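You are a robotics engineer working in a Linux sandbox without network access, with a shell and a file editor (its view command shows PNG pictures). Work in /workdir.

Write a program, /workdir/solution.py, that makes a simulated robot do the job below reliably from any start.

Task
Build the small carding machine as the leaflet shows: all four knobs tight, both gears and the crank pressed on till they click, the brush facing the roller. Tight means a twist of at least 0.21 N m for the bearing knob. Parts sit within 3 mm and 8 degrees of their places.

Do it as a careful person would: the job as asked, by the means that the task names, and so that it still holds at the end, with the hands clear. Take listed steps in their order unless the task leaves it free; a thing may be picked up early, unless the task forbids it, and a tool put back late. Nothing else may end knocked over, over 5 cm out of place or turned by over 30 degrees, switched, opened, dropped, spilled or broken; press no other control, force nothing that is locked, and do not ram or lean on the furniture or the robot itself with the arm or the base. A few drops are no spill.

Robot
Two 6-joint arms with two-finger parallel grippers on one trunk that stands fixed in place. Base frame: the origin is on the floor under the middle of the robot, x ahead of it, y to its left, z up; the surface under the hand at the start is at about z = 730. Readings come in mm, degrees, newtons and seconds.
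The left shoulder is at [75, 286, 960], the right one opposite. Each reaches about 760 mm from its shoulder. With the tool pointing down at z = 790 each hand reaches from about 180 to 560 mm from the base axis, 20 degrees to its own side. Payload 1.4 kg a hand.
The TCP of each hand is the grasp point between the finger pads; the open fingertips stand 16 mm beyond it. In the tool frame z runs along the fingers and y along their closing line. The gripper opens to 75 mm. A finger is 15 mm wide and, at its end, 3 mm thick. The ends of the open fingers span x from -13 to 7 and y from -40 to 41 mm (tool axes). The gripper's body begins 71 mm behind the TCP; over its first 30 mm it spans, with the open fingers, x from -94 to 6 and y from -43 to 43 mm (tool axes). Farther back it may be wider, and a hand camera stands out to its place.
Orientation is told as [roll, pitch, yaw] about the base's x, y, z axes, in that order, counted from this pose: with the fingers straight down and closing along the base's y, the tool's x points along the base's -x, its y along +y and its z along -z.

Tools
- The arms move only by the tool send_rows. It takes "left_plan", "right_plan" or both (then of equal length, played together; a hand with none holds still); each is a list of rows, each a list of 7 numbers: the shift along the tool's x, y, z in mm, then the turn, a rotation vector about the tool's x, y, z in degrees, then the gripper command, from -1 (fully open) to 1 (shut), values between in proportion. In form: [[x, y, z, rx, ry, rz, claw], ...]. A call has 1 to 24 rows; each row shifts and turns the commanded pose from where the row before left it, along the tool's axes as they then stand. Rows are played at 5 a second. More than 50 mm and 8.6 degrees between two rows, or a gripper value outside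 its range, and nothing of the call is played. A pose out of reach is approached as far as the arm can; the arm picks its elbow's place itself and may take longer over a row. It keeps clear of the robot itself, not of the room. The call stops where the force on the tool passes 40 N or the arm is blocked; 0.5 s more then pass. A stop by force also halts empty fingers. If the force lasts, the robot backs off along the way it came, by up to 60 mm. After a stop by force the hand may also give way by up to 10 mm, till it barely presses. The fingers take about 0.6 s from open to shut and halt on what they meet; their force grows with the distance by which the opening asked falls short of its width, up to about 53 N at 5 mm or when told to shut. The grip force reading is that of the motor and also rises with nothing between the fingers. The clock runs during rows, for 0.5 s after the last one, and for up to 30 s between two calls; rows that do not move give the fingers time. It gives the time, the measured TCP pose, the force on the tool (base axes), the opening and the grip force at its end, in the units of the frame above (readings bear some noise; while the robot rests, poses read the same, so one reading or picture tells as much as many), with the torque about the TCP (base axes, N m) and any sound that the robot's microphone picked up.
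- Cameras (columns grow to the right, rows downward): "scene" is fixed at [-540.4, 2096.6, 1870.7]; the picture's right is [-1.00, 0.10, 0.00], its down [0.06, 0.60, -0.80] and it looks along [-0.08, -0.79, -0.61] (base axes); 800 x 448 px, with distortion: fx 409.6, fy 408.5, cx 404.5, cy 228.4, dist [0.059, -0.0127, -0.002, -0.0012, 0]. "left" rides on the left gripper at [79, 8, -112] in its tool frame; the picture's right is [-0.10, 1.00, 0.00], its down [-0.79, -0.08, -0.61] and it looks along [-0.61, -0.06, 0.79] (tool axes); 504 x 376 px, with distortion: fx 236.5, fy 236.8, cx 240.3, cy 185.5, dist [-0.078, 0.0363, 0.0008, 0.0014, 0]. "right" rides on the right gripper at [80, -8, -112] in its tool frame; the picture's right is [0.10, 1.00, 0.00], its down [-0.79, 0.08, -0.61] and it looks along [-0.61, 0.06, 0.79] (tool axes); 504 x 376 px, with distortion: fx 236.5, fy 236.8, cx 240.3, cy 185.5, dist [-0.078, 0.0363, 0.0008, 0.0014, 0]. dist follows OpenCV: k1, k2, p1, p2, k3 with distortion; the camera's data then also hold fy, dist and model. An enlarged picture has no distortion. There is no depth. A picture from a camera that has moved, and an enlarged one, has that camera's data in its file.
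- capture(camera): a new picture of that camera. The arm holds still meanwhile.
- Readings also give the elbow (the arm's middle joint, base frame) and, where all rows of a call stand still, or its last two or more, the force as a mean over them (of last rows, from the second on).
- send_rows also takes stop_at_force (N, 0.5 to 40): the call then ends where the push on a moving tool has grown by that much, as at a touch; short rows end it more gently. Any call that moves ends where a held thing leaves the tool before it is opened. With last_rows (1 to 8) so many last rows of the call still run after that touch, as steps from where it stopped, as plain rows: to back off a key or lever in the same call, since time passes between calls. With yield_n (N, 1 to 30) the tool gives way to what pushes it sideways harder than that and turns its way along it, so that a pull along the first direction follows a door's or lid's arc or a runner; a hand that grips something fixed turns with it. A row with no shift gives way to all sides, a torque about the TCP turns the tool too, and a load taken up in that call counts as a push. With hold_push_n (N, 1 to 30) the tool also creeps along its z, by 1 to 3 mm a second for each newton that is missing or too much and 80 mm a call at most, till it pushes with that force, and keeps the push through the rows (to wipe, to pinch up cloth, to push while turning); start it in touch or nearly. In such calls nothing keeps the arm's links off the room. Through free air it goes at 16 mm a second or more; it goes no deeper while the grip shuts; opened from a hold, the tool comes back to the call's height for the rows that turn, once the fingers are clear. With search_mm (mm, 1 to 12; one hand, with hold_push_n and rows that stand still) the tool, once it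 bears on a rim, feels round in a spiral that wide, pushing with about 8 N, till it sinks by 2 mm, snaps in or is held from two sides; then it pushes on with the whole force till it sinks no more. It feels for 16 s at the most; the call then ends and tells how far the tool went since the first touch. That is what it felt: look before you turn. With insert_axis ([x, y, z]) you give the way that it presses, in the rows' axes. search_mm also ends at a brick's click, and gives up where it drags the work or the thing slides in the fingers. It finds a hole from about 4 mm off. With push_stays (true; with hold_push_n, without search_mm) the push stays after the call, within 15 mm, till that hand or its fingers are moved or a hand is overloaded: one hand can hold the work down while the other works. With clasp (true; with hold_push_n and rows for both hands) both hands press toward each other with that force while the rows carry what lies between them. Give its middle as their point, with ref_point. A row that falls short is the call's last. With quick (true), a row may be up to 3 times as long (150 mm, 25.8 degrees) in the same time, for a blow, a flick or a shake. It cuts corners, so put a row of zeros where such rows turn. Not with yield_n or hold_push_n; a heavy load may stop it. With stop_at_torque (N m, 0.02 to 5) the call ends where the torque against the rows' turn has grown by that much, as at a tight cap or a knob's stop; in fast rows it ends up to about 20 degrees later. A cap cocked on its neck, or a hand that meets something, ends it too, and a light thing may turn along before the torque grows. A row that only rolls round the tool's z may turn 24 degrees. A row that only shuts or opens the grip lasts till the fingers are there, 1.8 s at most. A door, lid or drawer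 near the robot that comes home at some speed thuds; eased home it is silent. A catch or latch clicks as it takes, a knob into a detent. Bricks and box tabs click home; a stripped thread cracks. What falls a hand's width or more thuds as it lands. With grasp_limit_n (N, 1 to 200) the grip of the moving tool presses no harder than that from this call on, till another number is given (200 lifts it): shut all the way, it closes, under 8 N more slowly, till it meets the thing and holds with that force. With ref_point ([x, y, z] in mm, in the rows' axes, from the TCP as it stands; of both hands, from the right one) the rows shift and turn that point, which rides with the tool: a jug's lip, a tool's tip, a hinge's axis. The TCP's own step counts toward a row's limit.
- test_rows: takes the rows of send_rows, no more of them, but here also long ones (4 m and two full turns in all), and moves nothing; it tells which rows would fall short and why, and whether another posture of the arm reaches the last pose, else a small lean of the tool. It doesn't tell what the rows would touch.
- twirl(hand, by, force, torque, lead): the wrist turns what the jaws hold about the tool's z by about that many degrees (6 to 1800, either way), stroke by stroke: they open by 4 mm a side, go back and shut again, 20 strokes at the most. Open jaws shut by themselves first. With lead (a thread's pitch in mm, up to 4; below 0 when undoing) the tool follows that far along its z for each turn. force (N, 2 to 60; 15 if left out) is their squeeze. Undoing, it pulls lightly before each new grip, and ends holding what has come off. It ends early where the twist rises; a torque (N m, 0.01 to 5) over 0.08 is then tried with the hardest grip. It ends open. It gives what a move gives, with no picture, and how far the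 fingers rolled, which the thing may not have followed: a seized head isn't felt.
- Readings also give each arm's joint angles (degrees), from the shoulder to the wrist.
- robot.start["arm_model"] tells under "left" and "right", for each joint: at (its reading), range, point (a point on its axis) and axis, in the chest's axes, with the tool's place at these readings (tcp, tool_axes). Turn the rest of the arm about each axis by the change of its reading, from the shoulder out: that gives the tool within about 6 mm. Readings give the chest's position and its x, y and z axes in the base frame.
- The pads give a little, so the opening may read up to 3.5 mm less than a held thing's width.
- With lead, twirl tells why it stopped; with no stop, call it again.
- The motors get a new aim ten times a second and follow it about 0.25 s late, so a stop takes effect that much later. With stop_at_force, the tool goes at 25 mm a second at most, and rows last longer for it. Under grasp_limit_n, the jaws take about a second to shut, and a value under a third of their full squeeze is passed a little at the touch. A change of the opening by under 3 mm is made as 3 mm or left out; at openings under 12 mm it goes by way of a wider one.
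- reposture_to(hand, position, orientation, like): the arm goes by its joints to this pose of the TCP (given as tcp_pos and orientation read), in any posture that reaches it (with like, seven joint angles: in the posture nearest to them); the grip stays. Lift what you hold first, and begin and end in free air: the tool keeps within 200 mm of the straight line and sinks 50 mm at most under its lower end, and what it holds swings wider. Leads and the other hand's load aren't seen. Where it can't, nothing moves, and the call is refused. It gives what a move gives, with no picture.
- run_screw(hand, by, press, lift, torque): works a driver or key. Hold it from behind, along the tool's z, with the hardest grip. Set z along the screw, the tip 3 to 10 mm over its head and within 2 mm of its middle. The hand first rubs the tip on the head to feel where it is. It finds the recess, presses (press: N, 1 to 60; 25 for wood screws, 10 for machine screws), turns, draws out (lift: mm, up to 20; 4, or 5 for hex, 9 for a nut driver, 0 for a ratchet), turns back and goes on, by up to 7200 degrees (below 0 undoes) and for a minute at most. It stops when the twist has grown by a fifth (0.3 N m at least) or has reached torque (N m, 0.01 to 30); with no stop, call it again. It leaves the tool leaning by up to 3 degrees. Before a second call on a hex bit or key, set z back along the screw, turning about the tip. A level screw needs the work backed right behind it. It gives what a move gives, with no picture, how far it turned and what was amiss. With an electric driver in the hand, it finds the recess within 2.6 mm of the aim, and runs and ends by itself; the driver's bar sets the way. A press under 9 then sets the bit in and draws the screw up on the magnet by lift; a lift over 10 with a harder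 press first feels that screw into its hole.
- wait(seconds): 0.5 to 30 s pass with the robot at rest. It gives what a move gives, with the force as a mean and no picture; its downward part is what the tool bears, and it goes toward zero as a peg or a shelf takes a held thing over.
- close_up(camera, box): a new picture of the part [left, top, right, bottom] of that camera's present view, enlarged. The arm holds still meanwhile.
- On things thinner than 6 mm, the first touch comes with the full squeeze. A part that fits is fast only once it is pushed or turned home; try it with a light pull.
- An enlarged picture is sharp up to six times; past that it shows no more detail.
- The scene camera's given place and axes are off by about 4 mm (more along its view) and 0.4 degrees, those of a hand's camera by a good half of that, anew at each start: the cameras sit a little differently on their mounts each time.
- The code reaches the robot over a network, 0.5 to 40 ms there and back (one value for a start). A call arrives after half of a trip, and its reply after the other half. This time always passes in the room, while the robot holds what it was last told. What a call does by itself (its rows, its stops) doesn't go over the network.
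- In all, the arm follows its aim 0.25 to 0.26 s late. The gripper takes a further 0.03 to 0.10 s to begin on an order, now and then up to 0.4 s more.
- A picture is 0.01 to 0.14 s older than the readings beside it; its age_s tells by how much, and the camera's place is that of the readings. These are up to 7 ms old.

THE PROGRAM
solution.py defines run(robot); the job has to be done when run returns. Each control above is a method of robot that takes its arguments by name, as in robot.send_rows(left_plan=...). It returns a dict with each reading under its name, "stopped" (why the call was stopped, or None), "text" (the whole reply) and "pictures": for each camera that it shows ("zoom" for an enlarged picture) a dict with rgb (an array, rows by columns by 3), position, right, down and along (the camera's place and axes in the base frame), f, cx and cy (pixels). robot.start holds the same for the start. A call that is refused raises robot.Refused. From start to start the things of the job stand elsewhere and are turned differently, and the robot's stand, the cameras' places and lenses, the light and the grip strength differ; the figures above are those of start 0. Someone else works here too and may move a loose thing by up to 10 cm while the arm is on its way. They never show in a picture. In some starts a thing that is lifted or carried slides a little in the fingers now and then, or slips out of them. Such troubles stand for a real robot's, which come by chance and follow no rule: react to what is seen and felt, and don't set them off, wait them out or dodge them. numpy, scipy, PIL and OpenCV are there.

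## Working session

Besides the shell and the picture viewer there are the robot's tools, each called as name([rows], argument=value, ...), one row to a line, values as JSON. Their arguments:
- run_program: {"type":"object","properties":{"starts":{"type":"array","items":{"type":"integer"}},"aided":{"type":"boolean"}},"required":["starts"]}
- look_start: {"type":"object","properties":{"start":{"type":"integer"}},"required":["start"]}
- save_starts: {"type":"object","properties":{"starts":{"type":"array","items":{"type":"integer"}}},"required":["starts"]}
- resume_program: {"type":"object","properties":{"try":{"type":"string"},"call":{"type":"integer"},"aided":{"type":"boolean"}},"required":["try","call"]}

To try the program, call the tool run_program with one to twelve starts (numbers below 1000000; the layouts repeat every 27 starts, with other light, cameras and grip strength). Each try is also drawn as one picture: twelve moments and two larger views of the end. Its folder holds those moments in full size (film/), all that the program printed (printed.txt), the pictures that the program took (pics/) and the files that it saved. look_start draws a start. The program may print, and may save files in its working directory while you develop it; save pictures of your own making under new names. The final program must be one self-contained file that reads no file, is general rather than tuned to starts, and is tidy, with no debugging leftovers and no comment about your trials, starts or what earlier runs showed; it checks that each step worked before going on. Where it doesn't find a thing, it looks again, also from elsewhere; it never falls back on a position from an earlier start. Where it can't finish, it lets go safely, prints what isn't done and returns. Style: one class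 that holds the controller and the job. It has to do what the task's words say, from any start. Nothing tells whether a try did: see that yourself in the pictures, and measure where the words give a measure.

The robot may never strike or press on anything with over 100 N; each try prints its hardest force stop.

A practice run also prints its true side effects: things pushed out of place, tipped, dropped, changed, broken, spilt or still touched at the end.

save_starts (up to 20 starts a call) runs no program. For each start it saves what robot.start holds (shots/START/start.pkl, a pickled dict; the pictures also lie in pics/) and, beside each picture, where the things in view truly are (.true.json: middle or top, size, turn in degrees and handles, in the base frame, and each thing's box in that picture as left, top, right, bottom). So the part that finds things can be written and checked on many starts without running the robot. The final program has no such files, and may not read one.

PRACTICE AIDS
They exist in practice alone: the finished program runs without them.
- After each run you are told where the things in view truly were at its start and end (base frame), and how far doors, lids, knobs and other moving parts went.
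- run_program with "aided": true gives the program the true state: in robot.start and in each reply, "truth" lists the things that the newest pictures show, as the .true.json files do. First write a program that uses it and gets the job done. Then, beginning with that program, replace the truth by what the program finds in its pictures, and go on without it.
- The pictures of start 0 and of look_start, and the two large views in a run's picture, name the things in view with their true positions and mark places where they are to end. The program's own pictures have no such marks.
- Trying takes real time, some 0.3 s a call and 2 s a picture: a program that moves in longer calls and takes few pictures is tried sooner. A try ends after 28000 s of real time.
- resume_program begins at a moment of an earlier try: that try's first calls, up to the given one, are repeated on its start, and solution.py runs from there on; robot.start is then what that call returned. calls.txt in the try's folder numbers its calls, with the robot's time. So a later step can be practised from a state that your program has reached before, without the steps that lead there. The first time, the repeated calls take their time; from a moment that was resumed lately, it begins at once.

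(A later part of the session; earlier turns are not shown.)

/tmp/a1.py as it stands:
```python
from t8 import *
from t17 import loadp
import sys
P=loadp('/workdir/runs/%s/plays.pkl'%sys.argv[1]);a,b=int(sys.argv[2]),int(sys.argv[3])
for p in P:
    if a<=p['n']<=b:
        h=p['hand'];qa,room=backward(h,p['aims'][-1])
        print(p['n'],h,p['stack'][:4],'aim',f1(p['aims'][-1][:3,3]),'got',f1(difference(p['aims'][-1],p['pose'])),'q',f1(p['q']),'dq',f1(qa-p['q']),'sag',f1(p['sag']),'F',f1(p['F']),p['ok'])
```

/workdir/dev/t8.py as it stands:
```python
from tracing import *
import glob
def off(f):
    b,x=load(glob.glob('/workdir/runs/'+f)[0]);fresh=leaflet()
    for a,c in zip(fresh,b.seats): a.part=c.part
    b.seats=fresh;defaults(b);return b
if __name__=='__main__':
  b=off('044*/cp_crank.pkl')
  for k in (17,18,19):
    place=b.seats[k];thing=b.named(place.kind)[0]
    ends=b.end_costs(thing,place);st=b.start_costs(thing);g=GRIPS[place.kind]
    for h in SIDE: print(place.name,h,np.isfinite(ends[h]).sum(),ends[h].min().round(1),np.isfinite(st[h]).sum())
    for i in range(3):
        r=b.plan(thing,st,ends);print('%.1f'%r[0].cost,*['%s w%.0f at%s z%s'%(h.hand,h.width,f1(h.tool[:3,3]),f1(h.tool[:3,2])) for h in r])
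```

```bash
cd /workdir; sed -n '848,986p' runs/059_start66/log.txt | grep -v "CHECKPOINT\|real \|fingers\|find_frame\|frame at" | sed -E 's/ cam (\[[^]]*\] ?)+//; s/  +\|/ |/g' | cut -c1-150
```

```text
 981  1534  > inspect knob
 984  1537   look#189 l| frame 0.92/125 | knob 0.77/85 [-0.0 -0.0 -0.0 -0.0 -0.0 -0.9]
 986  1542   look#190 l| frame 0.98/162 | knob 0.78/87 [-0.0 0.0 0.0 0.0 0.0 -0.3]
 986  1542   find knob True 0.79 [529.9 -98.1 756.1] up [0.0 0.0 1.0]
 986  1542  offset short [-99.4] entry 13 aside [92.7]
 986  1542  offset short [-99.4] entry 13 aside [92.7]
 986  1542  plan knob 2.5 right at[2.4 -1.4 34.5] z[-0.3 0.2 -0.9]
 986  1542  > grasp knob
 990  1554   settle right 0 miss [-1.2 0.8 2.7]
 991  1554   look#191 r| frame 0.95/159 | knob 0.71/58 [-0.2 -0.2 -0.0 -0.3 0.0 0.0]
 995  1558   settle right 4 miss [0.1 0.1 0.6]
 996  1558   look#192 r| frame 0.91/113 | knob 0.54/62 [0.1 0.3 0.3 0.6 0.1 0.1]
 997  1559   settle right 1 miss [0.5 -0.0 -0.8]
 999  1562   drawn out knob lag 6.7
1000  1562   look#193 r| frame 0.91/144 | knob 0.87/71 [-0.2 0.4 -0.0 -0.5 -0.3 0.2]
1000  1562  plan knob 0.8 right at[1.9 -1.0 33.6] z[-0.3 0.2 -0.9]
1000  1562  > engage knob near right knob
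1006  1571   look#194 lr| frame 0.83/434 | knob 0.95/85 [-0.4 -0.3 0.8 0.4 -0.0 -0.2]
1008  1574   settle right 2 miss [-0.2 -0.0 1.4]
1010  1574   look#195 lr| frame 0.83/424 | knob 0.94/88 [0.1 0.0 -0.0 0.1 0.3 -0.0]
1013  1577   settle right 3 miss [-0.5 0.2 -1.1]
1016  1578   look#196 lr| frame 0.83/447 | knob 0.93/81 [0.2 -0.1 0.1 0.2 0.6 -0.1]
1016  1578   offset short [5.7] entry 13 aside [0.8]
1017  1580  > release knob frame
1019  1582  > review knob near right knob
1021  1582   look#197 lr| frame 0.78/473 | knob 0.93/81 [0.0 0.0 0.0 0.0 0.0 0.0]
1021  1582   trial ev 24.0 sup 0.84 par 0.99 at [-0.4 -0.1 -0.3 -0.3 0.1 -0.0]
1021  1582   trial ev 24.0 sup 0.84 par 0.99 at [0.6 0.2 5.8 -0.5 -0.1 -0.0]
1021  1582   offset short [5.8] entry 13 aside [0.7]
1021  1582  > screw knob near right knob
1021  1582   stroke right 150 [-0.1 0.5 -0.9]
1025  1592   RESYNC right [13.3 11.0 4.4 2.3 -3.5 0.3]
1027  1593   mistrust right
1027  1593   look#198 r| frame 0.71/105 | knob 0.97/83 [0.2 0.1 0.1 -0.3 0.1 0.0]
1027  1593   height 5.94
1027  1593   TROUBLE the right arm would be stretched too far
1027  1593  > recover
1030  1598    look#199 l| frame 0.95/253 | knob 0.89/42 [0.0 -0.0 0.1 0.0 0.1 0.0]
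1032  1604    RESYNC right [-3.8 -3.6 10.3 -0.1 1.4 0.2]
1033  1604    mistrust right
1033  1604    look#200 r| frame 0.11/282 | knob 0.20/48 [0.0 0.0 0.0 0.0 0.0 0.0]
1033  1604  offset short [6.0] entry 13 aside [0.2]
1033  1604  offset short [6.0] entry 13 aside [0.2]
1033  1604  offset short [6.0] entry 13 aside [0.2]
1033  1604  > screw knob near right knob
1033  1604   stroke right 150 [-0.2 0.8 -0.5]
1036  1616   RESYNC right [15.5 7.6 6.3 2.0 -5.3 0.2]
1038  1617   mistrust right
1038  1617   look#201 r| frame 0.84/37 | knob 0.79/69 [0.2 -0.0 0.1 0.3 0.3 -0.0]
1038  1617   height 6.07
1040  1620   TROUBLE stopped in row 1 (right hand): the force on the tool passed its limit at 40 N (the readings are from after the stop)
1040  1620  > recover
1043  1624    look#202 l| frame 0.96/247 | knob 0.87/41 [-0.0 0.1 -0.0 -0.3 0.0 0.0]
1050  1633    RESYNC right [-5.4 -0.4 12.6 0.3 -0.9 0.4]
1051  1633    mistrust right
1051  1633    look#203 r| frame 0.16/334 | knob 0.26/60 [0.0 0.0 0.0 0.0 0.0 0.0]
1051  1633  offset short [6.0] entry 13 aside [0.2]
1051  1633  offset short [6.0] entry 13 aside [0.2]
1051  1633  offset short [6.0] entry 13 aside [0.2]
1051  1633  > screw knob near right knob
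1051  1633   stroke right 150 [-0.2 0.8 -0.5]
1054  1644   RESYNC right [7.3 -0.3 -3.4 0.3 -1.8 -0.7]
1056  1645   mistrust right
1056  1645   look#204 r| frame 0.79/28 | knob 0.90/82 [0.2 0.1 -0.3 -0.5 0.2 -0.0]
1056  1645   height 5.71
1059  1650   TROUBLE stopped in row 2 (right hand): the force on the tool passed its limit at 40 N (the readings are from after the stop)
1059  1650  > recover
1062  1653    look#205 l| frame 0.95/262 | knob 0.85/43 [0.1 -0.1 0.1 0.2 0.2 -0.0]
1066  1660    mistrust right
1066  1660    look#206 r| frame 0.08/282 | knob 0.25/51 [0.0 0.0 0.0 0.0 0.0 0.0]
1066  1660  offset short [5.8] entry 13 aside [0.2]
1066  1660  offset short [5.8] entry 13 aside [0.2]
1066  1660  offset short [5.8] entry 13 aside [0.2]
1066  1660  > screw knob near right knob
1066  1660   stroke right 150 [-0.1 0.5 -0.9]
1069  1673   TROUBLE stopped in row 16 (right hand): the force on the tool passed its limit at 40 N (the readings are from after the stop)
1069  1673  > recover
1071  1678   RESYNC right [6.5 -0.3 -5.3 3.7 -6.3 1.1]
1073  1680    look#207 l| frame 0.96/249 | knob 0.91/45 [0.0 -0.0 0.0 -0.1 -0.0 0.0]
1074  1684    RESYNC right [5.0 -2.8 2.4 0.1 -2.2 -0.5]
1075  1684    look#208 r| frame 0.92/283 | knob 0.86/52 [-0.1 0.2 0.0 0.1 0.2 0.0]
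1075  1684  offset short [5.9] entry 13 aside [0.3]
1075  1684  offset short [5.9] entry 13 aside [0.3]
1075  1684  offset short [5.9] entry 13 aside [0.3]
1075  1684  > screw knob near right knob
1075  1684   stroke right 150 [-0.2 0.8 -0.5]
1080  1698   mistrust right
1080  1698   look#209 r| frame 0.76/16 | knob 0.74/94 [0.1 -0.2 0.2 0.4 0.1 0.0]
1080  1698   height 6.08
1083  1703   TROUBLE the right hand is held back
1083  1703  > recover
1086  1706    look#210 l| frame 0.95/243 | knob 0.88/43 [-0.0 0.1 -0.1 -0.3 0.0 -0.0]
1091  1714    mistrust right
1091  1714    look#211 r| frame 0.10/268 | knob 0.19/53 [0.0 0.0 0.0 0.0 0.0 0.0]
1091  1714  offset short [6.0] entry 13 aside [0.1]
1091  1714  offset short [6.0] entry 13 aside [0.1]
1091  1714  offset short [6.0] entry 13 aside [0.1]
1091  1714  > screw knob near right knob
1091  1714   stroke right 150 [-0.1 0.5 -0.9]
1096  1728   mistrust right
1096  1728   look#212 r| frame 0.05/80 | knob 0.09/75 [0.0 0.0 0.0 0.0 0.0 0.0]
1096  1728   TROUBLE the near right knob is not seen on its stud
1096  1728  TROUBLE the near right knob could not be fitted
```

```bash
cd /workdir/dev; export PYTHONPATH=/workdir/dev:$PYTHONPATH; sed -i "s/p\['stack'\]\[:4\]/p['stack'][1:4:2]/" /tmp/a1.py; python3 /tmp/a1.py 059_start66 739 780 | grep right | cut -c1-230;  python3 /tmp/a1.py 059_start66 1022 1070 | grep right| cut -c1-230
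```

```text
741 right ['fingers', 'screw'] aim [524.1 -101.0 1011.6] got [-0.8 -0.4 0.6 -0.1 -0.0 0.2] q [17.8 18.0 88.4 33.6 59.3 -80.3] dq [0.1 0.2 -0.2 -0.2 0.2 0.3] sag [0.0 0.0 0.0 0.0 0.0 0.0] F [-1.4 -1.2 -0.1] True
742 right ['follow', 'travel'] aim [565.2 16.7 943.4] got [8.6 -3.0 37.0 1.8 -5.6 -0.5] q [22.9 56.5 32.3 55.8 45.4 -63.4] dq [0.5 4.8 -2.8 3.5 -0.5 0.4] sag [0.0 0.0 0.0 0.0 0.0 0.0] F [-3.6 -4.0 3.1] True
743 right ['trace', 'go_to'] aim [566.1 16.4 927.5] got [-15.5 5.9 -19.8 0.0 3.9 1.6] q [24.0 60.5 38.5 54.6 43.1 -63.1] dq [-0.7 -0.8 -2.2 -0.6 1.9 0.1] sag [0.0 0.0 0.0 0.0 0.0 0.0] F [-6.3 -1.5 -0.8] True
745 right ['trace', 'go_to'] aim [550.2 21.7 940.2] got [-18.4 -0.9 -61.9 -0.9 6.9 0.5] q [24.2 62.8 39.9 56.9 41.2 -62.3] dq [-0.2 1.2 -15.5 8.4 1.9 -0.8] sag [0.0 0.0 0.0 0.0 0.0 0.0] F [2.8 1.7 -1.0] None
748 right ['trace', 'go_to'] aim [488.0 16.5 907.6] got [-1.6 -4.0 -5.1 -1.8 0.4 0.3] q [26.0 49.8 57.5 54.6 43.4 -60.8] dq [-0.1 -0.8 1.1 -2.2 -1.2 1.0] sag [0.0 0.0 0.0 0.0 0.0 0.0] F [7.5 1.8 0.3] True
749 right ['follow', 'travel'] aim [381.6 14.5 1093.0] got [0.6 4.0 2.4 -1.3 -1.3 0.1] q [40.1 19.1 61.7 61.8 84.3 26.8] dq [-1.2 -1.1 2.3 -1.1 -2.2 0.3] sag [0.0 0.0 0.0 0.0 0.0 0.0] F [3.2 1.7 3.4] True
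751 right ['follow', 'travel'] aim [575.3 -10.8 947.0] got [-1.7 0.7 3.1 -1.0 -0.7 0.5] q [24.1 46.7 54.4 45.7 85.8 79.8] dq [-0.4 0.5 0.0 -0.3 -1.0 0.8] sag [0.0 0.0 0.0 0.0 0.0 0.0] F [2.8 2.2 2.3] True
753 right ['follow', 'travel'] aim [545.2 28.7 960.0] got [-2.1 -2.9 -14.4 -1.8 1.1 -0.1] q [41.7 45.5 59.3 46.0 131.6 99.3] dq [-0.1 -1.0 -0.8 -0.1 -0.6 0.1] sag [0.0 0.0 0.0 0.0 0.0 0.0] F [3.2 2.9 0.6] True
756 right ['trace', 'ready'] aim [542.9 25.9 954.5] got [0.2 1.2 3.2 0.5 -0.7 0.1] q [41.8 44.8 58.1 46.9 131.7 99.2] dq [-0.1 0.6 -0.5 0.9 -0.1 -0.0] sag [0.0 0.0 0.0 0.0 0.0 0.0] F [3.0 2.2 1.2] True
757 right ['fingers', 'screw'] aim [542.9 25.9 954.5] got [0.1 0.7 4.3 0.3 -0.7 -0.0] q [41.8 44.8 57.9 47.3 131.9 99.2] dq [-0.1 0.6 -0.3 0.5 -0.3 -0.0] sag [0.0 0.0 0.0 0.0 0.0 0.0] F [0.2 0.4 -0.4] True
758 right ['follow', 'travel'] aim [564.7 14.6 944.1] got [-0.6 2.3 10.0 0.5 -1.0 -0.2] q [21.1 53.8 46.8 43.7 35.1 -60.3] dq [-0.2 1.6 -1.4 1.6 -0.1 -0.8] sag [0.0 0.0 0.0 0.0 0.0 0.0] F [-4.6 -1.1 -1.0] True
759 right ['trace', 'go_to'] aim [565.7 14.3 928.0] got [-0.4 1.8 2.9 0.2 -0.2 0.2] q [21.0 55.3 48.8 41.6 34.9 -61.3] dq [-0.2 0.1 0.3 -0.1 0.1 0.0] sag [0.0 0.0 0.0 0.0 0.0 0.0] F [-5.5 -1.5 -0.7] True
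761 right ['trace', 'settle'] aim [576.2 16.7 924.2] got [1.0 2.3 9.1 0.6 -1.6 0.4] q [20.8 58.7 42.4 43.4 34.7 -61.5] dq [-0.2 1.0 -0.5 1.0 0.2 0.3] sag [0.0 0.0 0.0 0.0 0.0 0.0] F [-7.1 -1.9 -1.2] True
762 right ['trace', 'settle'] aim [573.1 14.4 917.3] got [1.0 0.8 5.5 0.3 -0.8 0.4] q [20.6 59.4 42.6 44.7 34.9 -61.5] dq [-0.0 0.1 0.9 -0.5 0.2 0.5] sag [-0.1 0.3 0.5 0.3 0.2 0.3] F [-8.7 -1.1 -1.1] True
764 right ['trace', 'settle'] aim [582.5 16.0 917.8] got [0.8 2.7 22.1 2.2 -2.6 1.2] q [20.2 61.2 36.9 46.0 33.2 -61.9] dq [0.2 2.0 -0.6 1.2 1.7 0.7] sag [-0.1 0.3 0.5 0.3 0.2 0.3] F [-29.2 -7.8 -1.2] True
765 right ['trace', 'settle'] aim [579.3 15.0 907.7] got [-4.6 2.2 8.1 2.8 0.0 1.9] q [20.3 62.1 39.6 46.0 32.5 -62.0] dq [0.3 0.7 -0.8 0.2 3.5 1.0] sag [0.1 0.7 1.0 0.1 1.1 0.5] F [-22.4 -6.5 -2.1] True
766 right ['settle', 'screw'] aim [572.9 15.2 909.1] got [2.0 2.4 7.5 0.6 -1.0 0.4] q [20.3 62.3 39.1 46.1 32.3 -61.7] dq [-0.1 -0.1 1.5 -0.3 0.4 0.1] sag [-0.1 0.3 0.5 0.3 0.2 0.3] F [5.3 1.6 2.1] True
767 right ['trace', 'go_to'] aim [573.0 16.1 934.2] got [-16.3 -0.9 -12.8 0.8 3.8 1.3] q [20.2 61.6 38.9 51.6 30.0 -61.8] dq [-0.0 2.1 -6.9 1.3 2.5 0.3] sag [-0.1 0.3 0.5 0.3 0.2 0.3] F [-10.1 -1.9 -1.5] None
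770 right ['trace', 'go_to'] aim [552.1 12.4 939.2] got [-14.6 -3.9 -42.0 -1.7 4.5 0.1] q [20.2 62.6 40.6 56.0 30.3 -61.4] dq [-0.1 2.2 -12.7 5.9 -0.1 -0.2] sag [-0.1 0.3 0.5 0.3 0.2 0.3] F [2.5 0.4 -1.4] None
771 right ['trace', 'go_to'] aim [503.8 5.3 892.3] got [2.1 -1.9 9.5 -0.0 -0.8 -0.2] q [21.1 50.5 62.4 44.6 31.0 -58.9] dq [0.1 1.0 0.4 -0.7 -0.3 0.1] sag [-0.1 0.3 0.5 0.3 0.2 0.3] F [6.5 1.3 1.0] True
772 right ['follow', 'travel'] aim [436.4 55.5 1037.7] got [2.0 -0.9 16.3 0.9 -2.5 -0.2] q [38.6 30.7 56.0 53.4 82.7 26.6] dq [0.0 1.4 0.6 0.5 -0.7 0.3] sag [0.0 0.0 0.0 0.0 0.0 0.0] F [1.3 0.0 2.3] True
775 right ['fingers', 'screw'] aim [438.2 54.7 1052.4] got [-0.8 -0.7 -1.1 -0.1 0.2 0.1] q [38.6 30.6 56.6 53.5 82.6 26.5] dq [0.1 0.1 -0.3 -0.1 0.1 0.1] sag [0.0 0.0 0.0 0.0 0.0 0.0] F [2.0 0.0 1.1] True
776 right ['follow', 'travel'] aim [570.9 15.9 944.1] got [-4.3 -0.8 -1.7 -0.7 0.1 -0.1] q [21.0 56.3 43.8 46.3 35.7 -61.4] dq [-0.2 1.6 -3.0 1.0 -0.7 0.1] sag [0.0 0.0 0.0 0.0 0.0 0.0] F [-8.6 -2.1 -1.4] True
777 right ['trace', 'go_to'] aim [571.1 16.0 928.1] got [-5.3 -0.6 -9.8 -1.0 1.0 -0.1] q [21.0 57.2 47.3 42.9 35.6 -61.4] dq [-0.2 0.4 -2.3 0.5 -0.6 0.1] sag [0.0 0.0 0.0 0.0 0.0 0.0] F [6.7 1.1 -0.3] True
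779 right ['trace', 'settle'] aim [578.0 17.1 925.4] got [-1.3 0.0 4.1 -0.2 -1.1 -0.4] q [20.8 58.7 42.8 43.7 35.5 -61.5] dq [-0.2 2.4 -3.8 2.6 -0.8 -0.3] sag [0.0 0.0 0.0 0.0 0.0 0.0] F [-7.1 -1.9 -0.3] True
1023 right ['trace', 'ready'] aim [489.1 14.0 948.0] got [-1.2 0.4 -5.0 -0.2 0.5 0.6] q [36.9 40.2 61.6 46.6 91.9 0.1] dq [-0.0 -0.3 -0.5 0.3 0.5 0.4] sag [0.0 -0.5 0.4 -0.5 0.5 0.4] F [-0.4 -0.5 -0.1] True
1024 right ['fingers', 'screw'] aim [489.1 14.0 948.0] got [-0.2 0.3 -2.2 -0.1 0.5 0.5] q [36.8 40.3 60.8 47.2 91.9 0.1] dq [0.1 -0.4 0.3 -0.3 0.5 0.4] sag [0.0 -0.5 0.4 -0.5 0.5 0.4] F [-4.2 -3.0 -2.3] True
1025 right ['follow', 'travel'] aim [490.5 13.5 935.1] got [13.3 11.0 4.4 2.3 -3.5 0.3] q [32.1 51.8 41.4 67.2 62.4 -79.0] dq [-0.2 -0.4 0.6 3.8 0.2 0.2] sag [0.0 0.0 0.0 0.0 0.0 0.0] F [-8.1 -2.5 -2.7] True
1026 right ['trace', 'go_to'] aim [501.3 14.1 923.2] got [19.0 10.8 5.6 3.1 -4.9 0.2] q [31.2 54.6 39.1 65.5 62.2 -79.9] dq [0.2 0.9 -2.0 6.8 0.2 0.3] sag [0.0 0.0 0.0 0.0 0.0 0.0] F [-2.0 -0.1 -1.8] True
1028 right ['trace', 'go_to'] aim [523.3 11.5 948.7] got [37.2 20.0 -2.5 4.2 -8.5 -0.1] q [29.9 56.3 35.3 59.0 62.5 -81.5] dq [-0.1 -0.8 -2.7 12.9 -0.5 0.0] sag [0.0 0.0 0.0 0.0 0.0 0.0] F [6.5 4.2 1.0] None
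1031 right ['trace', 'go_to'] aim [553.1 27.6 951.9] got [-3.5 -0.4 8.8 0.5 -0.5 -0.0] q [30.0 54.3 35.1 62.2 62.4 -81.3] dq [-0.1 2.4 -2.8 1.2 0.1 -0.2] sag [0.0 0.0 0.0 0.0 0.0 0.0] F [-2.4 -0.8 -2.2] True
1032 right ['follow', 'travel'] aim [398.4 19.7 1097.8] got [-3.8 -3.6 10.3 -0.1 1.4 0.2] q [37.5 25.0 49.9 69.3 80.2 26.3] dq [0.4 -1.7 5.5 -5.1 1.0 0.0] sag [0.0 0.0 0.0 0.0 0.0 0.0] F [2.7 2.3 2.8] True
1035 right ['fingers', 'screw'] aim [395.4 16.8 1106.0] got [-0.4 -0.8 3.7 0.1 0.1 0.1] q [37.4 24.9 49.7 69.2 80.2 26.2] dq [0.2 -0.3 1.4 -1.0 0.3 0.1] sag [0.0 0.0 0.0 0.0 0.0 0.0] F [2.0 0.3 1.6] True
1036 right ['follow', 'travel'] aim [492.0 6.3 928.1] got [15.5 7.6 6.3 2.0 -5.3 0.2] q [22.7 53.6 47.7 64.6 32.2 -90.9] dq [-0.2 0.5 -0.4 5.4 -0.2 0.1] sag [0.0 0.0 0.0 0.0 0.0 0.0] F [-6.5 0.1 -1.5] True
1037 right ['trace', 'go_to'] aim [503.2 6.6 916.6] got [24.9 10.2 5.7 3.5 -7.9 0.1] q [22.0 57.7 43.5 62.4 31.7 -91.8] dq [0.1 1.1 -2.4 9.9 0.3 0.2] sag [0.0 0.0 0.0 0.0 0.0 0.0] F [-11.2 0.6 -4.5] True
1039 right ['trace', 'settle'] aim [513.4 9.7 921.0] got [41.9 19.3 20.8 7.5 -14.7 0.4] q [21.7 60.6 36.5 58.7 29.8 -92.4] dq [0.1 4.3 -8.0 20.0 1.6 0.1] sag [0.0 0.0 0.0 0.0 0.0 0.0] F [-34.2 -4.7 -9.0] True
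1040 right ['trace', 'settle'] aim [500.0 3.1 915.1] got [56.2 31.2 21.4 11.9 -18.7 1.1] q [21.7 60.7 38.9 55.1 27.8 -92.4] dq [0.2 3.5 -8.2 26.4 4.3 0.1] sag [0.0 0.7 -1.2 4.4 0.4 0.0] F [-2.5 -0.3 -0.6] None
1041 right ['trace', 'go_to'] aim [547.1 29.4 937.1] got [2.8 0.5 -15.8 0.2 -0.3 -0.2] q [21.6 61.2 40.1 56.5 28.2 -91.9] dq [0.1 0.5 -4.8 5.1 0.0 -0.5] sag [0.0 0.7 -1.2 4.4 0.4 0.0] F [6.0 1.7 0.2] None
1044 right ['trace', 'go_to'] aim [536.5 23.3 941.9] got [21.3 11.0 -9.6 4.2 -7.5 0.6] q [21.6 61.5 38.4 54.9 27.2 -92.2] dq [0.0 2.6 -10.1 15.7 1.3 0.3] sag [0.0 0.7 -1.2 4.4 0.4 0.0] F [4.3 1.4 0.0] None
1045 right ['trace', 'go_to'] aim [548.4 24.2 930.8] got [4.1 3.4 1.8 1.2 -2.9 0.2] q [21.2 59.9 40.9 55.9 27.4 -93.4] dq [-0.2 2.4 -5.1 6.0 0.1 -0.1] sag [0.0 0.7 -1.2 4.4 0.4 0.0] F [-37.1 -5.0 -8.5] True
1046 right ['follow', 'travel'] aim [440.3 54.2 1041.8] got [112.7 -25.5 -119.7 11.2 -61.0 85.0] q [21.3 60.9 41.2 55.1 27.3 -93.3] dq [16.9 -27.8 12.8 0.3 54.4 119.7] sag [0.0 0.0 0.0 0.0 0.0 0.0] F [6.0 1.4 -0.1] None
1047 right ['trace', 'go_to'] aim [552.2 28.8 946.1] got [-0.7 -0.6 4.7 0.6 -1.8 -0.0] q [21.3 58.4 40.0 57.1 27.4 -93.4] dq [-0.0 3.3 -5.8 4.2 -0.1 0.1] sag [0.0 0.0 0.0 0.0 0.0 0.0] F [-17.9 -3.6 -5.9] True
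1048 right ['follow', 'travel'] aim [351.9 -29.0 1051.0] got [196.0 57.0 -127.5 -3.2 -56.9 78.9] q [21.4 60.9 40.3 57.4 27.5 -93.2] dq [14.3 -68.8 70.2 -31.9 51.6 118.4] sag [0.0 0.0 0.0 0.0 0.0 0.0] F [7.3 1.3 0.1] None
1049 right ['trace', 'go_to'] aim [547.9 27.8 939.8] got [3.5 1.3 15.0 1.3 -3.3 -0.0] q [21.4 58.4 39.1 57.6 27.5 -93.3] dq [-0.0 3.0 -3.4 3.9 -0.0 0.1] sag [0.0 0.0 0.0 0.0 0.0 0.0] F [-16.0 -2.6 -5.6] True
1050 right ['follow', 'travel'] aim [429.9 -88.0 1038.0] got [-5.4 -0.4 12.6 0.3 -0.9 0.4] q [18.6 9.0 88.5 44.1 57.2 -8.7] dq [-0.2 1.4 0.9 -1.6 0.2 0.3] sag [0.0 0.0 0.0 0.0 0.0 0.0] F [2.5 -0.4 2.7] True
1053 right ['fingers', 'screw'] aim [425.0 -88.4 1049.3] got [1.4 1.0 -1.1 0.2 -0.6 0.2] q [18.6 9.0 89.4 42.7 57.2 -8.7] dq [-0.0 0.1 -0.7 1.2 0.1 0.1] sag [0.0 0.0 0.0 0.0 0.0 0.0] F [1.7 0.3 2.3] True
1054 right ['follow', 'travel'] aim [489.9 4.5 927.4] got [7.3 -0.3 -3.4 0.3 -1.8 -0.7] q [22.2 52.5 51.2 65.4 32.4 -90.2] dq [0.2 0.7 -2.0 3.9 -0.4 -0.8] sag [0.0 0.0 0.0 0.0 0.0 0.0] F [-5.5 -0.4 -2.0] True
1055 right ['trace', 'go_to'] aim [501.2 4.7 915.9] got [19.8 8.3 4.2 2.7 -6.3 -0.1] q [21.9 56.6 45.6 63.0 31.8 -91.6] dq [0.0 1.1 -2.3 8.4 0.2 -0.3] sag [0.0 0.0 0.0 0.0 0.0 0.0] F [-9.5 -0.7 -3.2] True
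1057 right ['trace', 'settle'] aim [514.0 10.8 924.2] got [47.9 15.9 20.1 6.3 -15.3 -0.0] q [21.6 60.5 35.8 58.3 31.5 -93.0] dq [0.4 1.9 -3.1 17.3 0.2 0.6] sag [0.0 0.0 0.0 0.0 0.0 0.0] F [-25.8 -3.5 -7.1] True
1058 right ['trace', 'settle'] aim [497.4 4.7 915.7] got [53.3 13.5 -5.1 6.8 -15.7 0.3] q [21.1 60.9 41.2 58.2 31.0 -94.3] dq [1.0 0.6 -5.3 19.9 0.8 2.3] sag [0.1 0.2 -0.0 3.5 0.1 0.2] F [-18.4 -1.2 -11.2] True
1059 right ['settle', 'screw'] aim [550.6 18.2 910.7] got [12.8 0.2 -1.9 0.9 -3.3 0.0] q [20.8 61.7 40.9 55.1 31.3 -95.1] dq [0.3 -1.0 0.7 2.7 -0.2 1.0] sag [0.0 0.0 0.0 0.0 0.0 0.0] F [-4.2 -0.6 -2.2] None
1060 right ['trace', 'go_to'] aim [562.5 18.4 932.7] got [2.0 -0.6 -17.5 -0.0 -0.3 -0.1] q [20.7 61.9 39.1 56.5 31.4 -95.2] dq [0.1 0.5 -5.0 4.7 -0.1 0.1] sag [0.0 0.0 0.0 0.0 0.0 0.0] F [7.6 2.1 1.0] None
1063 right ['trace', 'go_to'] aim [559.4 17.0 935.8] got [5.9 0.7 -14.3 2.4 -2.2 0.2] q [20.3 61.5 39.4 55.9 29.8 -95.2] dq [0.5 3.2 -11.0 10.6 1.6 0.1] sag [0.0 0.0 0.0 0.0 0.0 0.0] F [-1.7 -0.9 -1.9] None
1064 right ['trace', 'go_to'] aim [565.3 17.5 929.2] got [-7.9 -3.1 -21.7 -1.2 2.8 0.0] q [20.3 61.8 40.9 57.3 30.0 -95.4] dq [-0.0 -0.1 -3.7 0.6 -0.2 0.2] sag [0.0 0.0 0.0 0.0 0.0 0.0] F [-25.1 -3.8 -6.5] True
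1065 right ['follow', 'travel'] aim [436.4 54.5 1041.5] got [2.5 4.0 5.5 -0.5 0.1 -0.2] q [38.9 34.7 50.1 58.1 82.5 26.9] dq [-0.4 -2.6 5.7 -3.5 -0.6 -0.2] sag [0.0 0.0 0.0 0.0 0.0 0.0] F [3.8 1.1 3.6] True
1068 right ['fingers', 'screw'] aim [437.1 55.6 1043.1] got [0.3 1.7 -0.7 -0.8 0.6 -0.1] q [38.9 34.6 50.9 58.1 82.5 26.9] dq [-0.3 -1.8 3.4 -2.5 -0.4 -0.2] sag [0.0 0.0 0.0 0.0 0.0 0.0] F [3.0 1.4 1.9] True
1069 right ['follow', 'travel'] aim [506.2 15.8 927.2] got [23.0 36.9 5.1 8.6 -4.3 -3.7] q [32.2 56.9 36.3 60.0 59.3 -72.5] dq [-1.0 2.1 -6.8 16.3 3.1 -7.2] sag [0.0 0.0 0.0 0.0 0.0 0.0] F [0.6 -0.5 -3.9] None
1070 right ['trace', 'go_to'] aim [528.2 58.8 937.5] got [9.5 1.1 30.3 2.4 -5.5 0.2] q [32.5 54.1 35.6 57.8 60.0 -72.9] dq [0.2 4.9 -4.6 5.0 -0.5 1.0] sag [0.0 0.0 0.0 0.0 0.0 0.0] F [-18.9 -11.4 -10.1] True
```

```bash
cd /workdir; for s in 60 54 70; do echo == $s; grep -n "TROUBLE\|stroke \|RESYNC" runs/059_start$s/log.txt | cut -c1-150; done
```

```text
== 60
542: 629   804   stroke left 165 [0.1 0.2 -1.0]
616: 726  1009   stroke left 105 [0.7 0.2 -0.6]
697: 833  1238   stroke left 210 [0.0 0.0 -1.0]
763: 931  1436   stroke right 150 [-0.1 0.5 -0.9]
768: 937  1446   TROUBLE the right arm would be stretched too far
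781: 942  1458   stroke right 150 [-0.1 0.5 -0.9]
786: 947  1472   TROUBLE the right arm would be stretched too far
799: 952  1484   stroke right 150 [-0.1 0.5 -0.9]
804: 960  1504   TROUBLE the right hand is held back
817: 966  1515   stroke right 150 [-0.1 0.5 -0.9]
822: 974  1535   TROUBLE the right hand is held back
835: 980  1546   stroke right 150 [-0.2 0.8 -0.5]
== 54
719: 895  1201   stroke left 105 [0.8 0.4 -0.5]
801:1011  1425   stroke right 90 [0.4 0.8 -0.5]
893:1154  1680   stroke left 120 [0.6 0.3 -0.8]
991:1289  1927   stroke right 120 [0.2 0.6 -0.8]
993:1294  1937   RESYNC right [-3.9 0.9 -9.1 -0.7 2.0 -0.1]
996:1300  1942   TROUBLE the right hand is held back
999:1302  1947   RESYNC right [1.3 -1.9 -11.1 0.5 -0.7 0.4]
1010:1306  1953   stroke right 120 [0.2 0.6 -0.8]
1018:1325  1980   TROUBLE the right hand is held back
1031:1331  1991   stroke right 120 [0.2 0.7 -0.6]
1033:1334  2004   RESYNC right [1.3 -0.7 8.9 -0.1 -0.9 -0.2]
1091:1431  2196   RESYNC left [-2.7 1.8 -6.9 0.8 0.9 0.7]
== 70
93:  87   170   TROUBLE the block is not where it was
126: 110   210   TROUBLE stopped in row 1 (left hand): the held thing left the tool
542: 588   793   stroke left 150 [0.5 0.5 -0.8]
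617: 684  1003   stroke right 150 [0.0 0.3 -0.9]
690: 780  1210   stroke left 210 [0.0 0.0 -1.0]
774: 881  1432   TROUBLE there is no clear way for the left arm
787: 887  1450   TROUBLE there is no clear way for the left arm
835: 937  1526   stroke right 210 [-0.0 0.0 -1.0]
```

```bash
cd /workdir/dev; export PYTHONPATH=/workdir/dev:$PYTHONPATH; python3 /tmp/a1.py 059_start60 933 990 | grep right | cut -c1-200 | sed 's/sag.*F/F/';  echo; python3 /tmp/a1.py 059_start54 1292 1326 | grep right| sed 's/sag.*F/F/' | cut -c1-200
```

```text
934 right ['fingers', 'screw'] aim [468.7 -114.4 993.8] got [-0.2 1.4 0.1 -0.1 -0.1 0.3] q [16.1 22.2 79.3 55.0 54.3 -60.7] dq [-0.2 -0.0 0.0 0.1 -0.2 0.0] F [-0.5 0.4 -0
935 right ['follow', 'travel'] aim [426.8 4.7 914.1] got [-1.3 2.4 1.5 0.4 0.0 0.3] q [34.5 38.5 68.5 61.2 60.2 -77.0] dq [-0.2 0.0 0.3 -0.1 0.3 0.1] F [-5.4 -3.9 -1.5] T
936 right ['trace', 'go_to'] aim [492.0 4.3 914.1] got [11.5 10.5 6.5 2.1 -3.3 0.6] q [30.6 60.5 28.2 78.1 59.9 -81.8] dq [-0.3 -0.6 2.1 2.3 0.2 0.4] F [-6.8 -3.1 -2.6] T
938 right ['follow', 'rest'] aim [297.6 -324.6 1022.7] got [2.4 1.2 -0.2 0.3 0.3 0.5] q [-5.1 -17.5 110.1 64.6 88.8 -7.4] dq [-0.0 -0.9 0.5 -0.1 0.5 0.4] F [3.2 1.1 1.9] 
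941 right ['follow', 'travel'] aim [382.5 -0.6 1078.4] got [-0.3 1.1 1.5 0.1 -0.3 0.2] q [36.8 21.4 60.2 67.0 79.4 23.5] dq [-0.2 0.1 0.1 0.0 -0.0 0.1] F [0.6 0.5 0.1] Tr
944 right ['fingers', 'screw'] aim [382.5 -0.4 1078.6] got [-0.3 0.9 1.3 0.1 -0.2 0.3] q [36.8 21.5 60.1 67.0 79.4 23.5] dq [-0.2 0.0 0.2 0.0 0.0 0.1] F [-0.5 -0.5 -1.0] 
945 right ['follow', 'travel'] aim [427.2 4.6 914.2] got [-0.7 2.3 1.3 -0.0 -0.2 0.0] q [34.6 38.5 68.5 61.0 60.6 -76.5] dq [-0.3 0.0 0.3 0.0 -0.1 -0.3] F [0.8 0.7 0.3] T
946 right ['trace', 'go_to'] aim [491.9 4.7 914.3] got [12.9 10.1 5.1 2.0 -3.4 0.5] q [30.5 61.1 27.3 78.4 60.0 -81.8] dq [-0.2 -1.2 2.9 2.0 0.1 0.4] F [-6.6 -3.1 -2.6] T
948 right ['follow', 'rest'] aim [296.8 -324.4 1021.8] got [1.5 1.6 -1.2 0.3 0.2 0.7] q [-5.0 -17.8 110.6 64.5 88.7 -7.3] dq [-0.2 -0.5 0.1 0.1 0.5 0.4] F [0.9 0.0 1.1] T
951 right ['follow', 'travel'] aim [382.5 0.1 1078.0] got [0.5 -0.4 1.2 0.1 -0.2 0.0] q [36.6 21.5 60.2 66.9 79.4 23.6] dq [0.1 0.1 0.1 0.1 0.0 0.1] F [-2.2 -1.2 -1.8] Tr
954 right ['fingers', 'screw'] aim [382.5 0.1 1078.2] got [0.5 -0.3 1.2 0.1 -0.2 0.1] q [36.6 21.5 60.1 66.9 79.4 23.5] dq [0.1 0.1 0.2 0.1 0.0 0.2] F [-0.9 -0.9 -1.0] Tr
955 right ['follow', 'travel'] aim [426.9 4.6 914.3] got [-0.2 1.6 2.0 0.2 -0.1 -0.1] q [34.4 38.4 68.6 61.0 60.3 -76.6] dq [-0.1 0.0 0.3 -0.0 0.1 -0.2] F [-0.1 -0.1 -0.3
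956 right ['trace', 'go_to'] aim [491.9 4.4 914.4] got [5.7 6.6 3.7 1.0 -2.1 0.4] q [30.6 59.5 30.5 78.3 60.2 -81.5] dq [-0.3 0.2 0.1 1.9 -0.1 0.1] F [-6.8 -3.4 -2.1] Tru
958 right ['trace', 'settle'] aim [504.4 9.7 928.0] got [30.3 20.8 8.2 4.4 -7.7 0.5] q [30.4 63.4 21.1 73.9 60.1 -81.6] dq [-0.3 -1.1 1.7 8.1 -0.0 0.2] F [-7.9 -4.1 -2.6]
959 right ['trace', 'settle'] aim [486.3 -0.7 916.1] got [38.1 25.9 4.9 5.5 -9.0 0.5] q [30.3 63.6 23.2 75.4 59.8 -81.5] dq [-0.2 -2.3 3.6 9.1 0.3 0.2] F [-5.7 -1.0 -2
960 right ['settle', 'screw'] aim [524.4 25.2 921.0] got [0.8 2.8 -8.3 0.3 0.1 0.4] q [30.4 63.3 25.8 73.1 59.4 -81.9] dq [-0.1 0.4 -2.8 2.4 0.3 0.3] F [-30.1 -17.9 -8.0]
961 right ['trace', 'go_to'] aim [496.8 27.3 940.9] got [-1.7 0.0 -8.8 -0.8 1.3 0.4] q [32.0 53.1 40.5 69.3 59.6 -80.5] dq [-0.0 -1.8 1.6 -1.4 0.1 0.4] F [6.9 3.5 1.9] Tr
962 right ['follow', 'rest'] aim [288.2 -322.4 1014.5] got [2.1 1.8 -0.8 -0.0 0.3 0.8] q [-4.4 -16.9 111.0 66.3 89.1 -7.2] dq [-0.5 -0.7 0.4 0.1 0.1 0.3] F [2.9 -2.2 2.4]
965 right ['follow', 'travel'] aim [382.5 -0.4 1077.6] got [1.1 -0.1 -0.4 0.0 -0.2 0.1] q [36.5 21.5 60.8 66.5 79.3 23.4] dq [0.1 -0.0 -0.2 0.3 0.1 0.2] F [-3.2 -1.6 -2.2
968 right ['fingers', 'screw'] aim [382.7 -0.4 1077.5] got [0.7 0.1 -0.1 0.1 -0.1 0.1] q [36.6 21.5 60.7 66.5 79.3 23.5] dq [0.0 -0.0 -0.1 0.3 0.1 0.1] F [-0.5 -0.4 -0.7]
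969 right ['follow', 'travel'] aim [427.4 4.0 914.3] got [-0.1 1.8 0.8 0.1 -0.3 0.1] q [34.4 38.3 68.9 60.8 60.4 -76.9] dq [-0.2 0.1 0.1 0.1 0.0 -0.0] F [0.3 -0.6 0.6] Tr
970 right ['trace', 'go_to'] aim [492.0 4.1 914.3] got [9.0 6.4 7.0 1.5 -2.6 0.1] q [30.3 59.5 29.8 78.2 60.1 -81.6] dq [-0.1 0.1 1.0 1.9 -0.0 0.1] F [0.5 0.0 -1.0] True
972 right ['trace', 'settle'] aim [504.8 10.5 928.8] got [30.5 19.1 5.4 4.3 -7.4 0.5] q [30.2 63.7 21.0 73.9 59.9 -81.8] dq [-0.1 -1.0 1.0 8.4 0.1 0.4] F [-9.3 -4.1 -3.5]
973 right ['trace', 'settle'] aim [486.4 0.3 917.2] got [35.5 20.4 9.2 5.0 -8.6 0.0] q [30.2 62.2 24.4 75.9 60.1 -81.3] dq [-0.0 -0.5 1.3 9.1 -0.0 0.1] F [-6.6 -3.1 -2.
974 right ['settle', 'screw'] aim [521.9 20.7 926.4] got [7.0 5.1 0.3 0.9 -1.7 0.2] q [30.3 62.9 23.5 74.2 60.1 -81.4] dq [-0.2 -0.5 0.7 1.8 -0.1 0.1] F [-11.3 -6.4 -3.5]
975 right ['trace', 'go_to'] aim [511.6 26.0 944.0] got [-0.6 -1.6 -7.3 -0.7 1.3 -0.0] q [31.1 56.5 33.2 72.0 60.3 -80.5] dq [0.1 -1.9 2.4 -2.1 0.0 0.1] F [7.0 2.9 1.5] T
976 right ['follow', 'rest'] aim [288.5 -322.6 1014.6] got [1.6 0.7 0.7 -0.2 0.5 0.5] q [-4.6 -16.8 110.6 66.7 89.3 -7.2] dq [-0.3 -0.8 0.8 -0.4 -0.1 0.3] F [1.0 -0.4 0.4
979 right ['follow', 'travel'] aim [382.5 -0.3 1077.6] got [2.1 -0.9 0.6 -0.1 -0.3 0.3] q [36.4 21.7 60.1 66.9 79.4 23.1] dq [0.3 -0.2 0.5 -0.1 -0.0 0.5] F [-1.3 -2.5 -1.
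982 right ['fingers', 'screw'] aim [382.7 -0.4 1077.7] got [1.9 -0.8 0.6 -0.1 -0.4 0.3] q [36.4 21.7 60.1 66.9 79.4 23.1] dq [0.2 -0.2 0.4 -0.1 -0.0 0.5] F [-1.5 -0.5 -0.
983 right ['follow', 'travel'] aim [490.5 -1.2 926.1] got [0.3 1.9 1.2 -0.3 -0.1 0.0] q [21.4 58.3 40.3 77.4 29.7 -92.0] dq [-0.3 -0.3 1.0 -0.2 -0.3 -0.5] F [-0.2 0.5 0.9
984 right ['trace', 'go_to'] aim [490.8 -1.5 910.0] got [-0.4 0.3 -3.8 -0.3 0.5 0.1] q [21.2 58.6 44.5 73.9 29.6 -92.5] dq [-0.1 -0.9 1.0 -0.7 -0.1 0.0] F [6.9 1.6 0.3] T
986 right ['trace', 'settle'] aim [493.8 -2.7 906.3] got [-0.1 1.0 1.4 0.1 -0.2 0.3] q [21.0 58.9 43.7 74.1 29.6 -93.0] dq [-0.1 -0.4 1.0 -0.9 0.0 0.5] F [-4.1 -0.8 -0.3]
988 right ['trace', 'settle'] aim [493.2 -2.5 901.9] got [-0.9 0.9 -2.7 -0.1 0.3 0.2] q [21.1 58.9 45.5 72.5 29.7 -92.5] dq [-0.1 -0.3 -0.0 0.0 -0.0 -0.0] F [8.5 0.8 -0.6
989 right ['trace', 'settle'] aim [493.2 -2.2 880.0] got [-0.6 0.5 -3.6 -0.1 0.4 0.0] q [21.1 59.5 49.6 67.9 29.7 -92.4] dq [-0.1 -0.5 0.1 -0.1 -0.0 -0.1] F [0.5 0.1 -0.4
990 right ['trace', 'settle'] aim [493.4 -2.3 883.0] got [-1.1 0.7 -5.2 -0.1 0.7 0.3] q [21.1 59.4 49.5 68.2 29.6 -92.8] dq [-0.1 -0.9 0.6 -0.6 0.1 0.3] F [5.7 0.9 -1

1292 right ['fingers', 'screw'] aim [552.1 -155.8 901.0] got [-1.2 1.5 -4.1 -0.1 0.2 -0.1] q [16.4 28.1 96.7 12.0 88.7 -2.9] dq [-0.3 -0.3 -0.4 0.5 -0.1 -0.2] F [-0.7 0.6 -0.8] True
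1293 right ['trace', 'go_to'] aim [551.1 -155.2 904.6] got [-0.3 0.8 -4.5 0.1 0.4 0.2] q [16.3 28.0 95.9 13.2 88.3 -3.2] dq [-0.1 -0.5 -0.1 0.3 0.3 -0.0] F [-0.6 0.4 -0.2] True
1294 right ['follow', 'travel'] aim [573.1 -156.6 913.9] got [-3.9 0.9 -9.1 -0.7 2.0 -0.1] q [8.7 64.4 24.9 80.6 53.9 -66.0] dq [-0.3 -2.3 2.9 -2.4 -0.4 -0.4] F [3.1 -0.1 1.5] True
1295 right ['trace', 'go_to'] aim [574.9 -145.9 901.6] got [6.6 -2.0 8.8 0.6 -2.1 -0.1] q [9.2 61.2 30.8 73.4 53.3 -65.4] dq [0.4 0.6 0.4 0.9 0.4 0.4] F [4.5 -0.2 -0.2] True
1297 right ['trace', 'settle'] aim [580.4 -143.3 899.6] got [1.1 -2.5 1.5 0.2 0.0 -0.0] q [9.4 67.6 20.0 79.6 53.3 -65.2] dq [0.3 -1.7 3.8 -2.3 0.3 0.4] F [-1.8 0.2 0.0] True
1298 right ['trace', 'settle'] aim [576.4 -142.5 896.8] got [7.5 -0.8 16.6 0.8 -3.2 0.1] q [9.6 60.8 31.0 72.3 53.5 -65.0] dq [0.3 1.9 -0.4 1.5 0.4 0.4] F [-5.4 -1.5 -0.7] True
1299 right ['trace', 'settle'] aim [571.5 -143.5 885.7] got [5.1 -2.1 5.0 0.3 -1.5 -0.0] q [9.6 64.3 28.9 75.0 53.9 -64.9] dq [0.4 0.4 0.1 0.8 0.1 0.3] F [-0.7 -0.2 -0.3] True
1300 right ['settle', 'screw'] aim [576.6 -145.6 890.7] got [5.2 0.2 9.5 0.4 -2.2 0.1] q [9.5 62.5 30.3 73.1 53.8 -65.1] dq [0.1 1.7 -1.3 1.8 0.1 0.2] F [3.8 -0.1 0.5] True
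1301 right ['trace', 'go_to'] aim [579.7 -155.6 912.8] got [5.7 0.3 3.4 0.3 -1.4 -0.0] q [8.4 63.2 25.4 76.7 53.4 -66.4] dq [0.0 -0.7 2.0 0.1 0.1 0.0] F [2.5 0.8 -0.9] True
1302 right ['follow', 'rest'] aim [252.9 -325.8 1008.9] got [1.3 -1.9 -11.1 0.5 -0.7 0.4] q [-7.5 -18.4 115.0 71.0 88.9 -6.9] dq [0.9 0.7 -3.0 2.9 0.8 1.1] F [0.5 0.0 -1.0] True
1305 right ['follow', 'travel'] aim [418.0 -179.3 1000.3] got [-0.3 -2.4 5.6 -0.1 -0.7 -0.4] q [6.5 4.5 100.3 44.3 63.0 2.5] dq [0.3 0.8 0.3 -0.4 -0.2 -0.0] F [-2.2 0.3 -0.7] True
1308 right ['fingers', 'screw'] aim [417.9 -179.8 1001.4] got [-0.1 -1.7 4.7 -0.0 -0.6 -0.2] q [6.5 4.5 100.2 44.3 63.0 2.5] dq [0.2 0.6 0.3 -0.3 -0.1 -0.0] F [-0.4 -0.9 0.8] True
1309 right ['follow', 'travel'] aim [572.6 -154.7 913.6] got [-1.8 -2.8 0.7 -0.5 1.1 -0.6] q [8.5 63.3 25.1 80.4 53.8 -65.6] dq [0.1 -1.6 3.5 -2.7 -0.4 -0.6] F [-0.9 0.0 -0.1] True
1310 right ['trace', 'go_to'] aim [574.9 -145.1 901.2] got [6.4 -0.2 14.8 0.5 -2.4 -0.1] q [9.5 61.0 29.8 73.9 53.7 -64.9] dq [0.2 0.6 1.9 -0.1 0.0 0.0] F [3.5 -0.4 -0.5] True
1312 right ['trace', 'settle'] aim [576.7 -144.1 894.2] got [-0.0 -1.7 -2.2 -0.2 0.7 -0.1] q [9.6 67.7 21.7 79.4 53.7 -64.9] dq [0.1 -2.5 4.5 -2.7 -0.0 0.1] F [5.0 0.4 0.9] True
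1313 right ['trace', 'settle'] aim [578.3 -143.1 899.2] got [6.8 -0.2 14.6 0.4 -2.6 -0.2] q [9.6 60.7 31.1 72.0 53.6 -64.8] dq [0.2 1.4 0.3 1.0 0.0 -0.0] F [2.7 0.1 0.3] True
1314 right ['trace', 'settle'] aim [573.1 -144.1 887.3] got [4.8 -1.4 9.1 0.3 -1.5 -0.1] q [9.5 63.9 28.3 75.3 53.6 -65.1] dq [0.3 0.1 1.8 -0.5 0.0 0.1] F [-0.9 -0.6 -0.8] True
1316 right ['trace', 'settle'] aim [577.0 -143.6 886.1] got [-2.6 -2.3 -5.4 -0.5 1.8 -0.2] q [9.6 70.0 19.6 80.8 53.6 -65.0] dq [0.1 -4.3 7.6 -5.1 -0.1 -0.0] F [1.9 0.2 0.8] True
1317 right ['trace', 'settle'] aim [578.8 -142.9 895.1] got [7.2 0.2 15.4 0.3 -2.8 0.1] q [9.7 60.9 31.5 71.4 53.6 -65.3] dq [0.1 1.0 1.3 0.4 -0.1 0.3] F [1.7 0.5 0.1] True
1318 right ['trace', 'settle'] aim [572.7 -144.5 882.8] got [4.3 -1.1 12.2 0.2 -2.1 -0.0] q [9.5 62.3 31.8 73.1 53.6 -65.1] dq [0.2 1.5 -0.3 0.7 -0.1 0.2] F [-1.9 0.0 -0.3] True
1319 right ['trace', 'settle'] aim [574.5 -143.7 882.0] got [2.0 -1.3 3.3 -0.1 -0.3 0.0] q [9.6 66.4 25.7 76.9 53.6 -65.0] dq [0.1 -1.0 2.9 -1.7 -0.1 0.2] F [6.5 0.1 1.0] True
1320 right ['trace', 'settle'] aim [575.7 -143.5 888.2] got [5.8 -0.4 15.7 0.3 -2.4 -0.1] q [9.6 62.0 30.7 72.8 53.6 -64.8] dq [0.2 1.1 1.0 0.3 -0.1 0.0] F [-3.2 -0.2 -0.4] True
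1321 right ['trace', 'settle'] aim [573.4 -144.1 880.9] got [2.7 -0.4 5.8 0.1 -0.6 0.1] q [9.7 65.6 27.0 76.1 53.6 -65.2] dq [0.0 -1.1 3.6 -1.9 -0.0 0.3] F [-3.9 0.2 -0.3] True
1322 right ['trace', 'settle'] aim [575.0 -144.3 886.1] got [4.3 -0.4 11.4 0.2 -1.5 0.0] q [9.6 63.0 29.9 73.8 53.7 -65.0] dq [0.1 -0.0 2.6 -1.1 -0.1 0.2] F [0.7 0.1 -0.5] True
1323 right ['trace', 'settle'] aim [573.4 -144.6 863.8] got [6.9 -0.3 20.8 0.3 -2.8 0.1] q [9.6 59.5 39.8 66.2 53.7 -65.1] dq [0.1 1.5 1.5 -0.4 -0.1 0.3] F [-6.8 0.1 -0.1] True
1324 right ['trace', 'settle'] aim [572.4 -144.6 857.3] got [4.6 0.8 9.8 0.3 -1.6 0.1] q [9.7 61.6 39.6 66.5 53.5 -65.0] dq [0.0 0.6 0.8 -0.0 0.1 0.2] F [6.6 -0.1 -0.4] True
1325 right ['settle', 'screw'] aim [571.7 -143.8 859.1] got [4.1 -0.6 6.4 0.0 -0.8 0.1] q [9.7 61.4 40.2 66.2 53.5 -65.0] dq [0.1 -0.5 2.5 -1.3 0.0 0.2] F [1.8 0.2 0.8] True
1326 right ['trace', 'go_to'] aim [566.0 -173.2 895.0] got [2.6 1.3 0.9 -0.3 -0.4 0.0] q [6.8 59.8 36.1 74.7 53.1 -68.5] dq [-0.2 -0.6 1.4 -0.3 -0.4 -0.3] F [-2.6 0.3 -2.5] True
```

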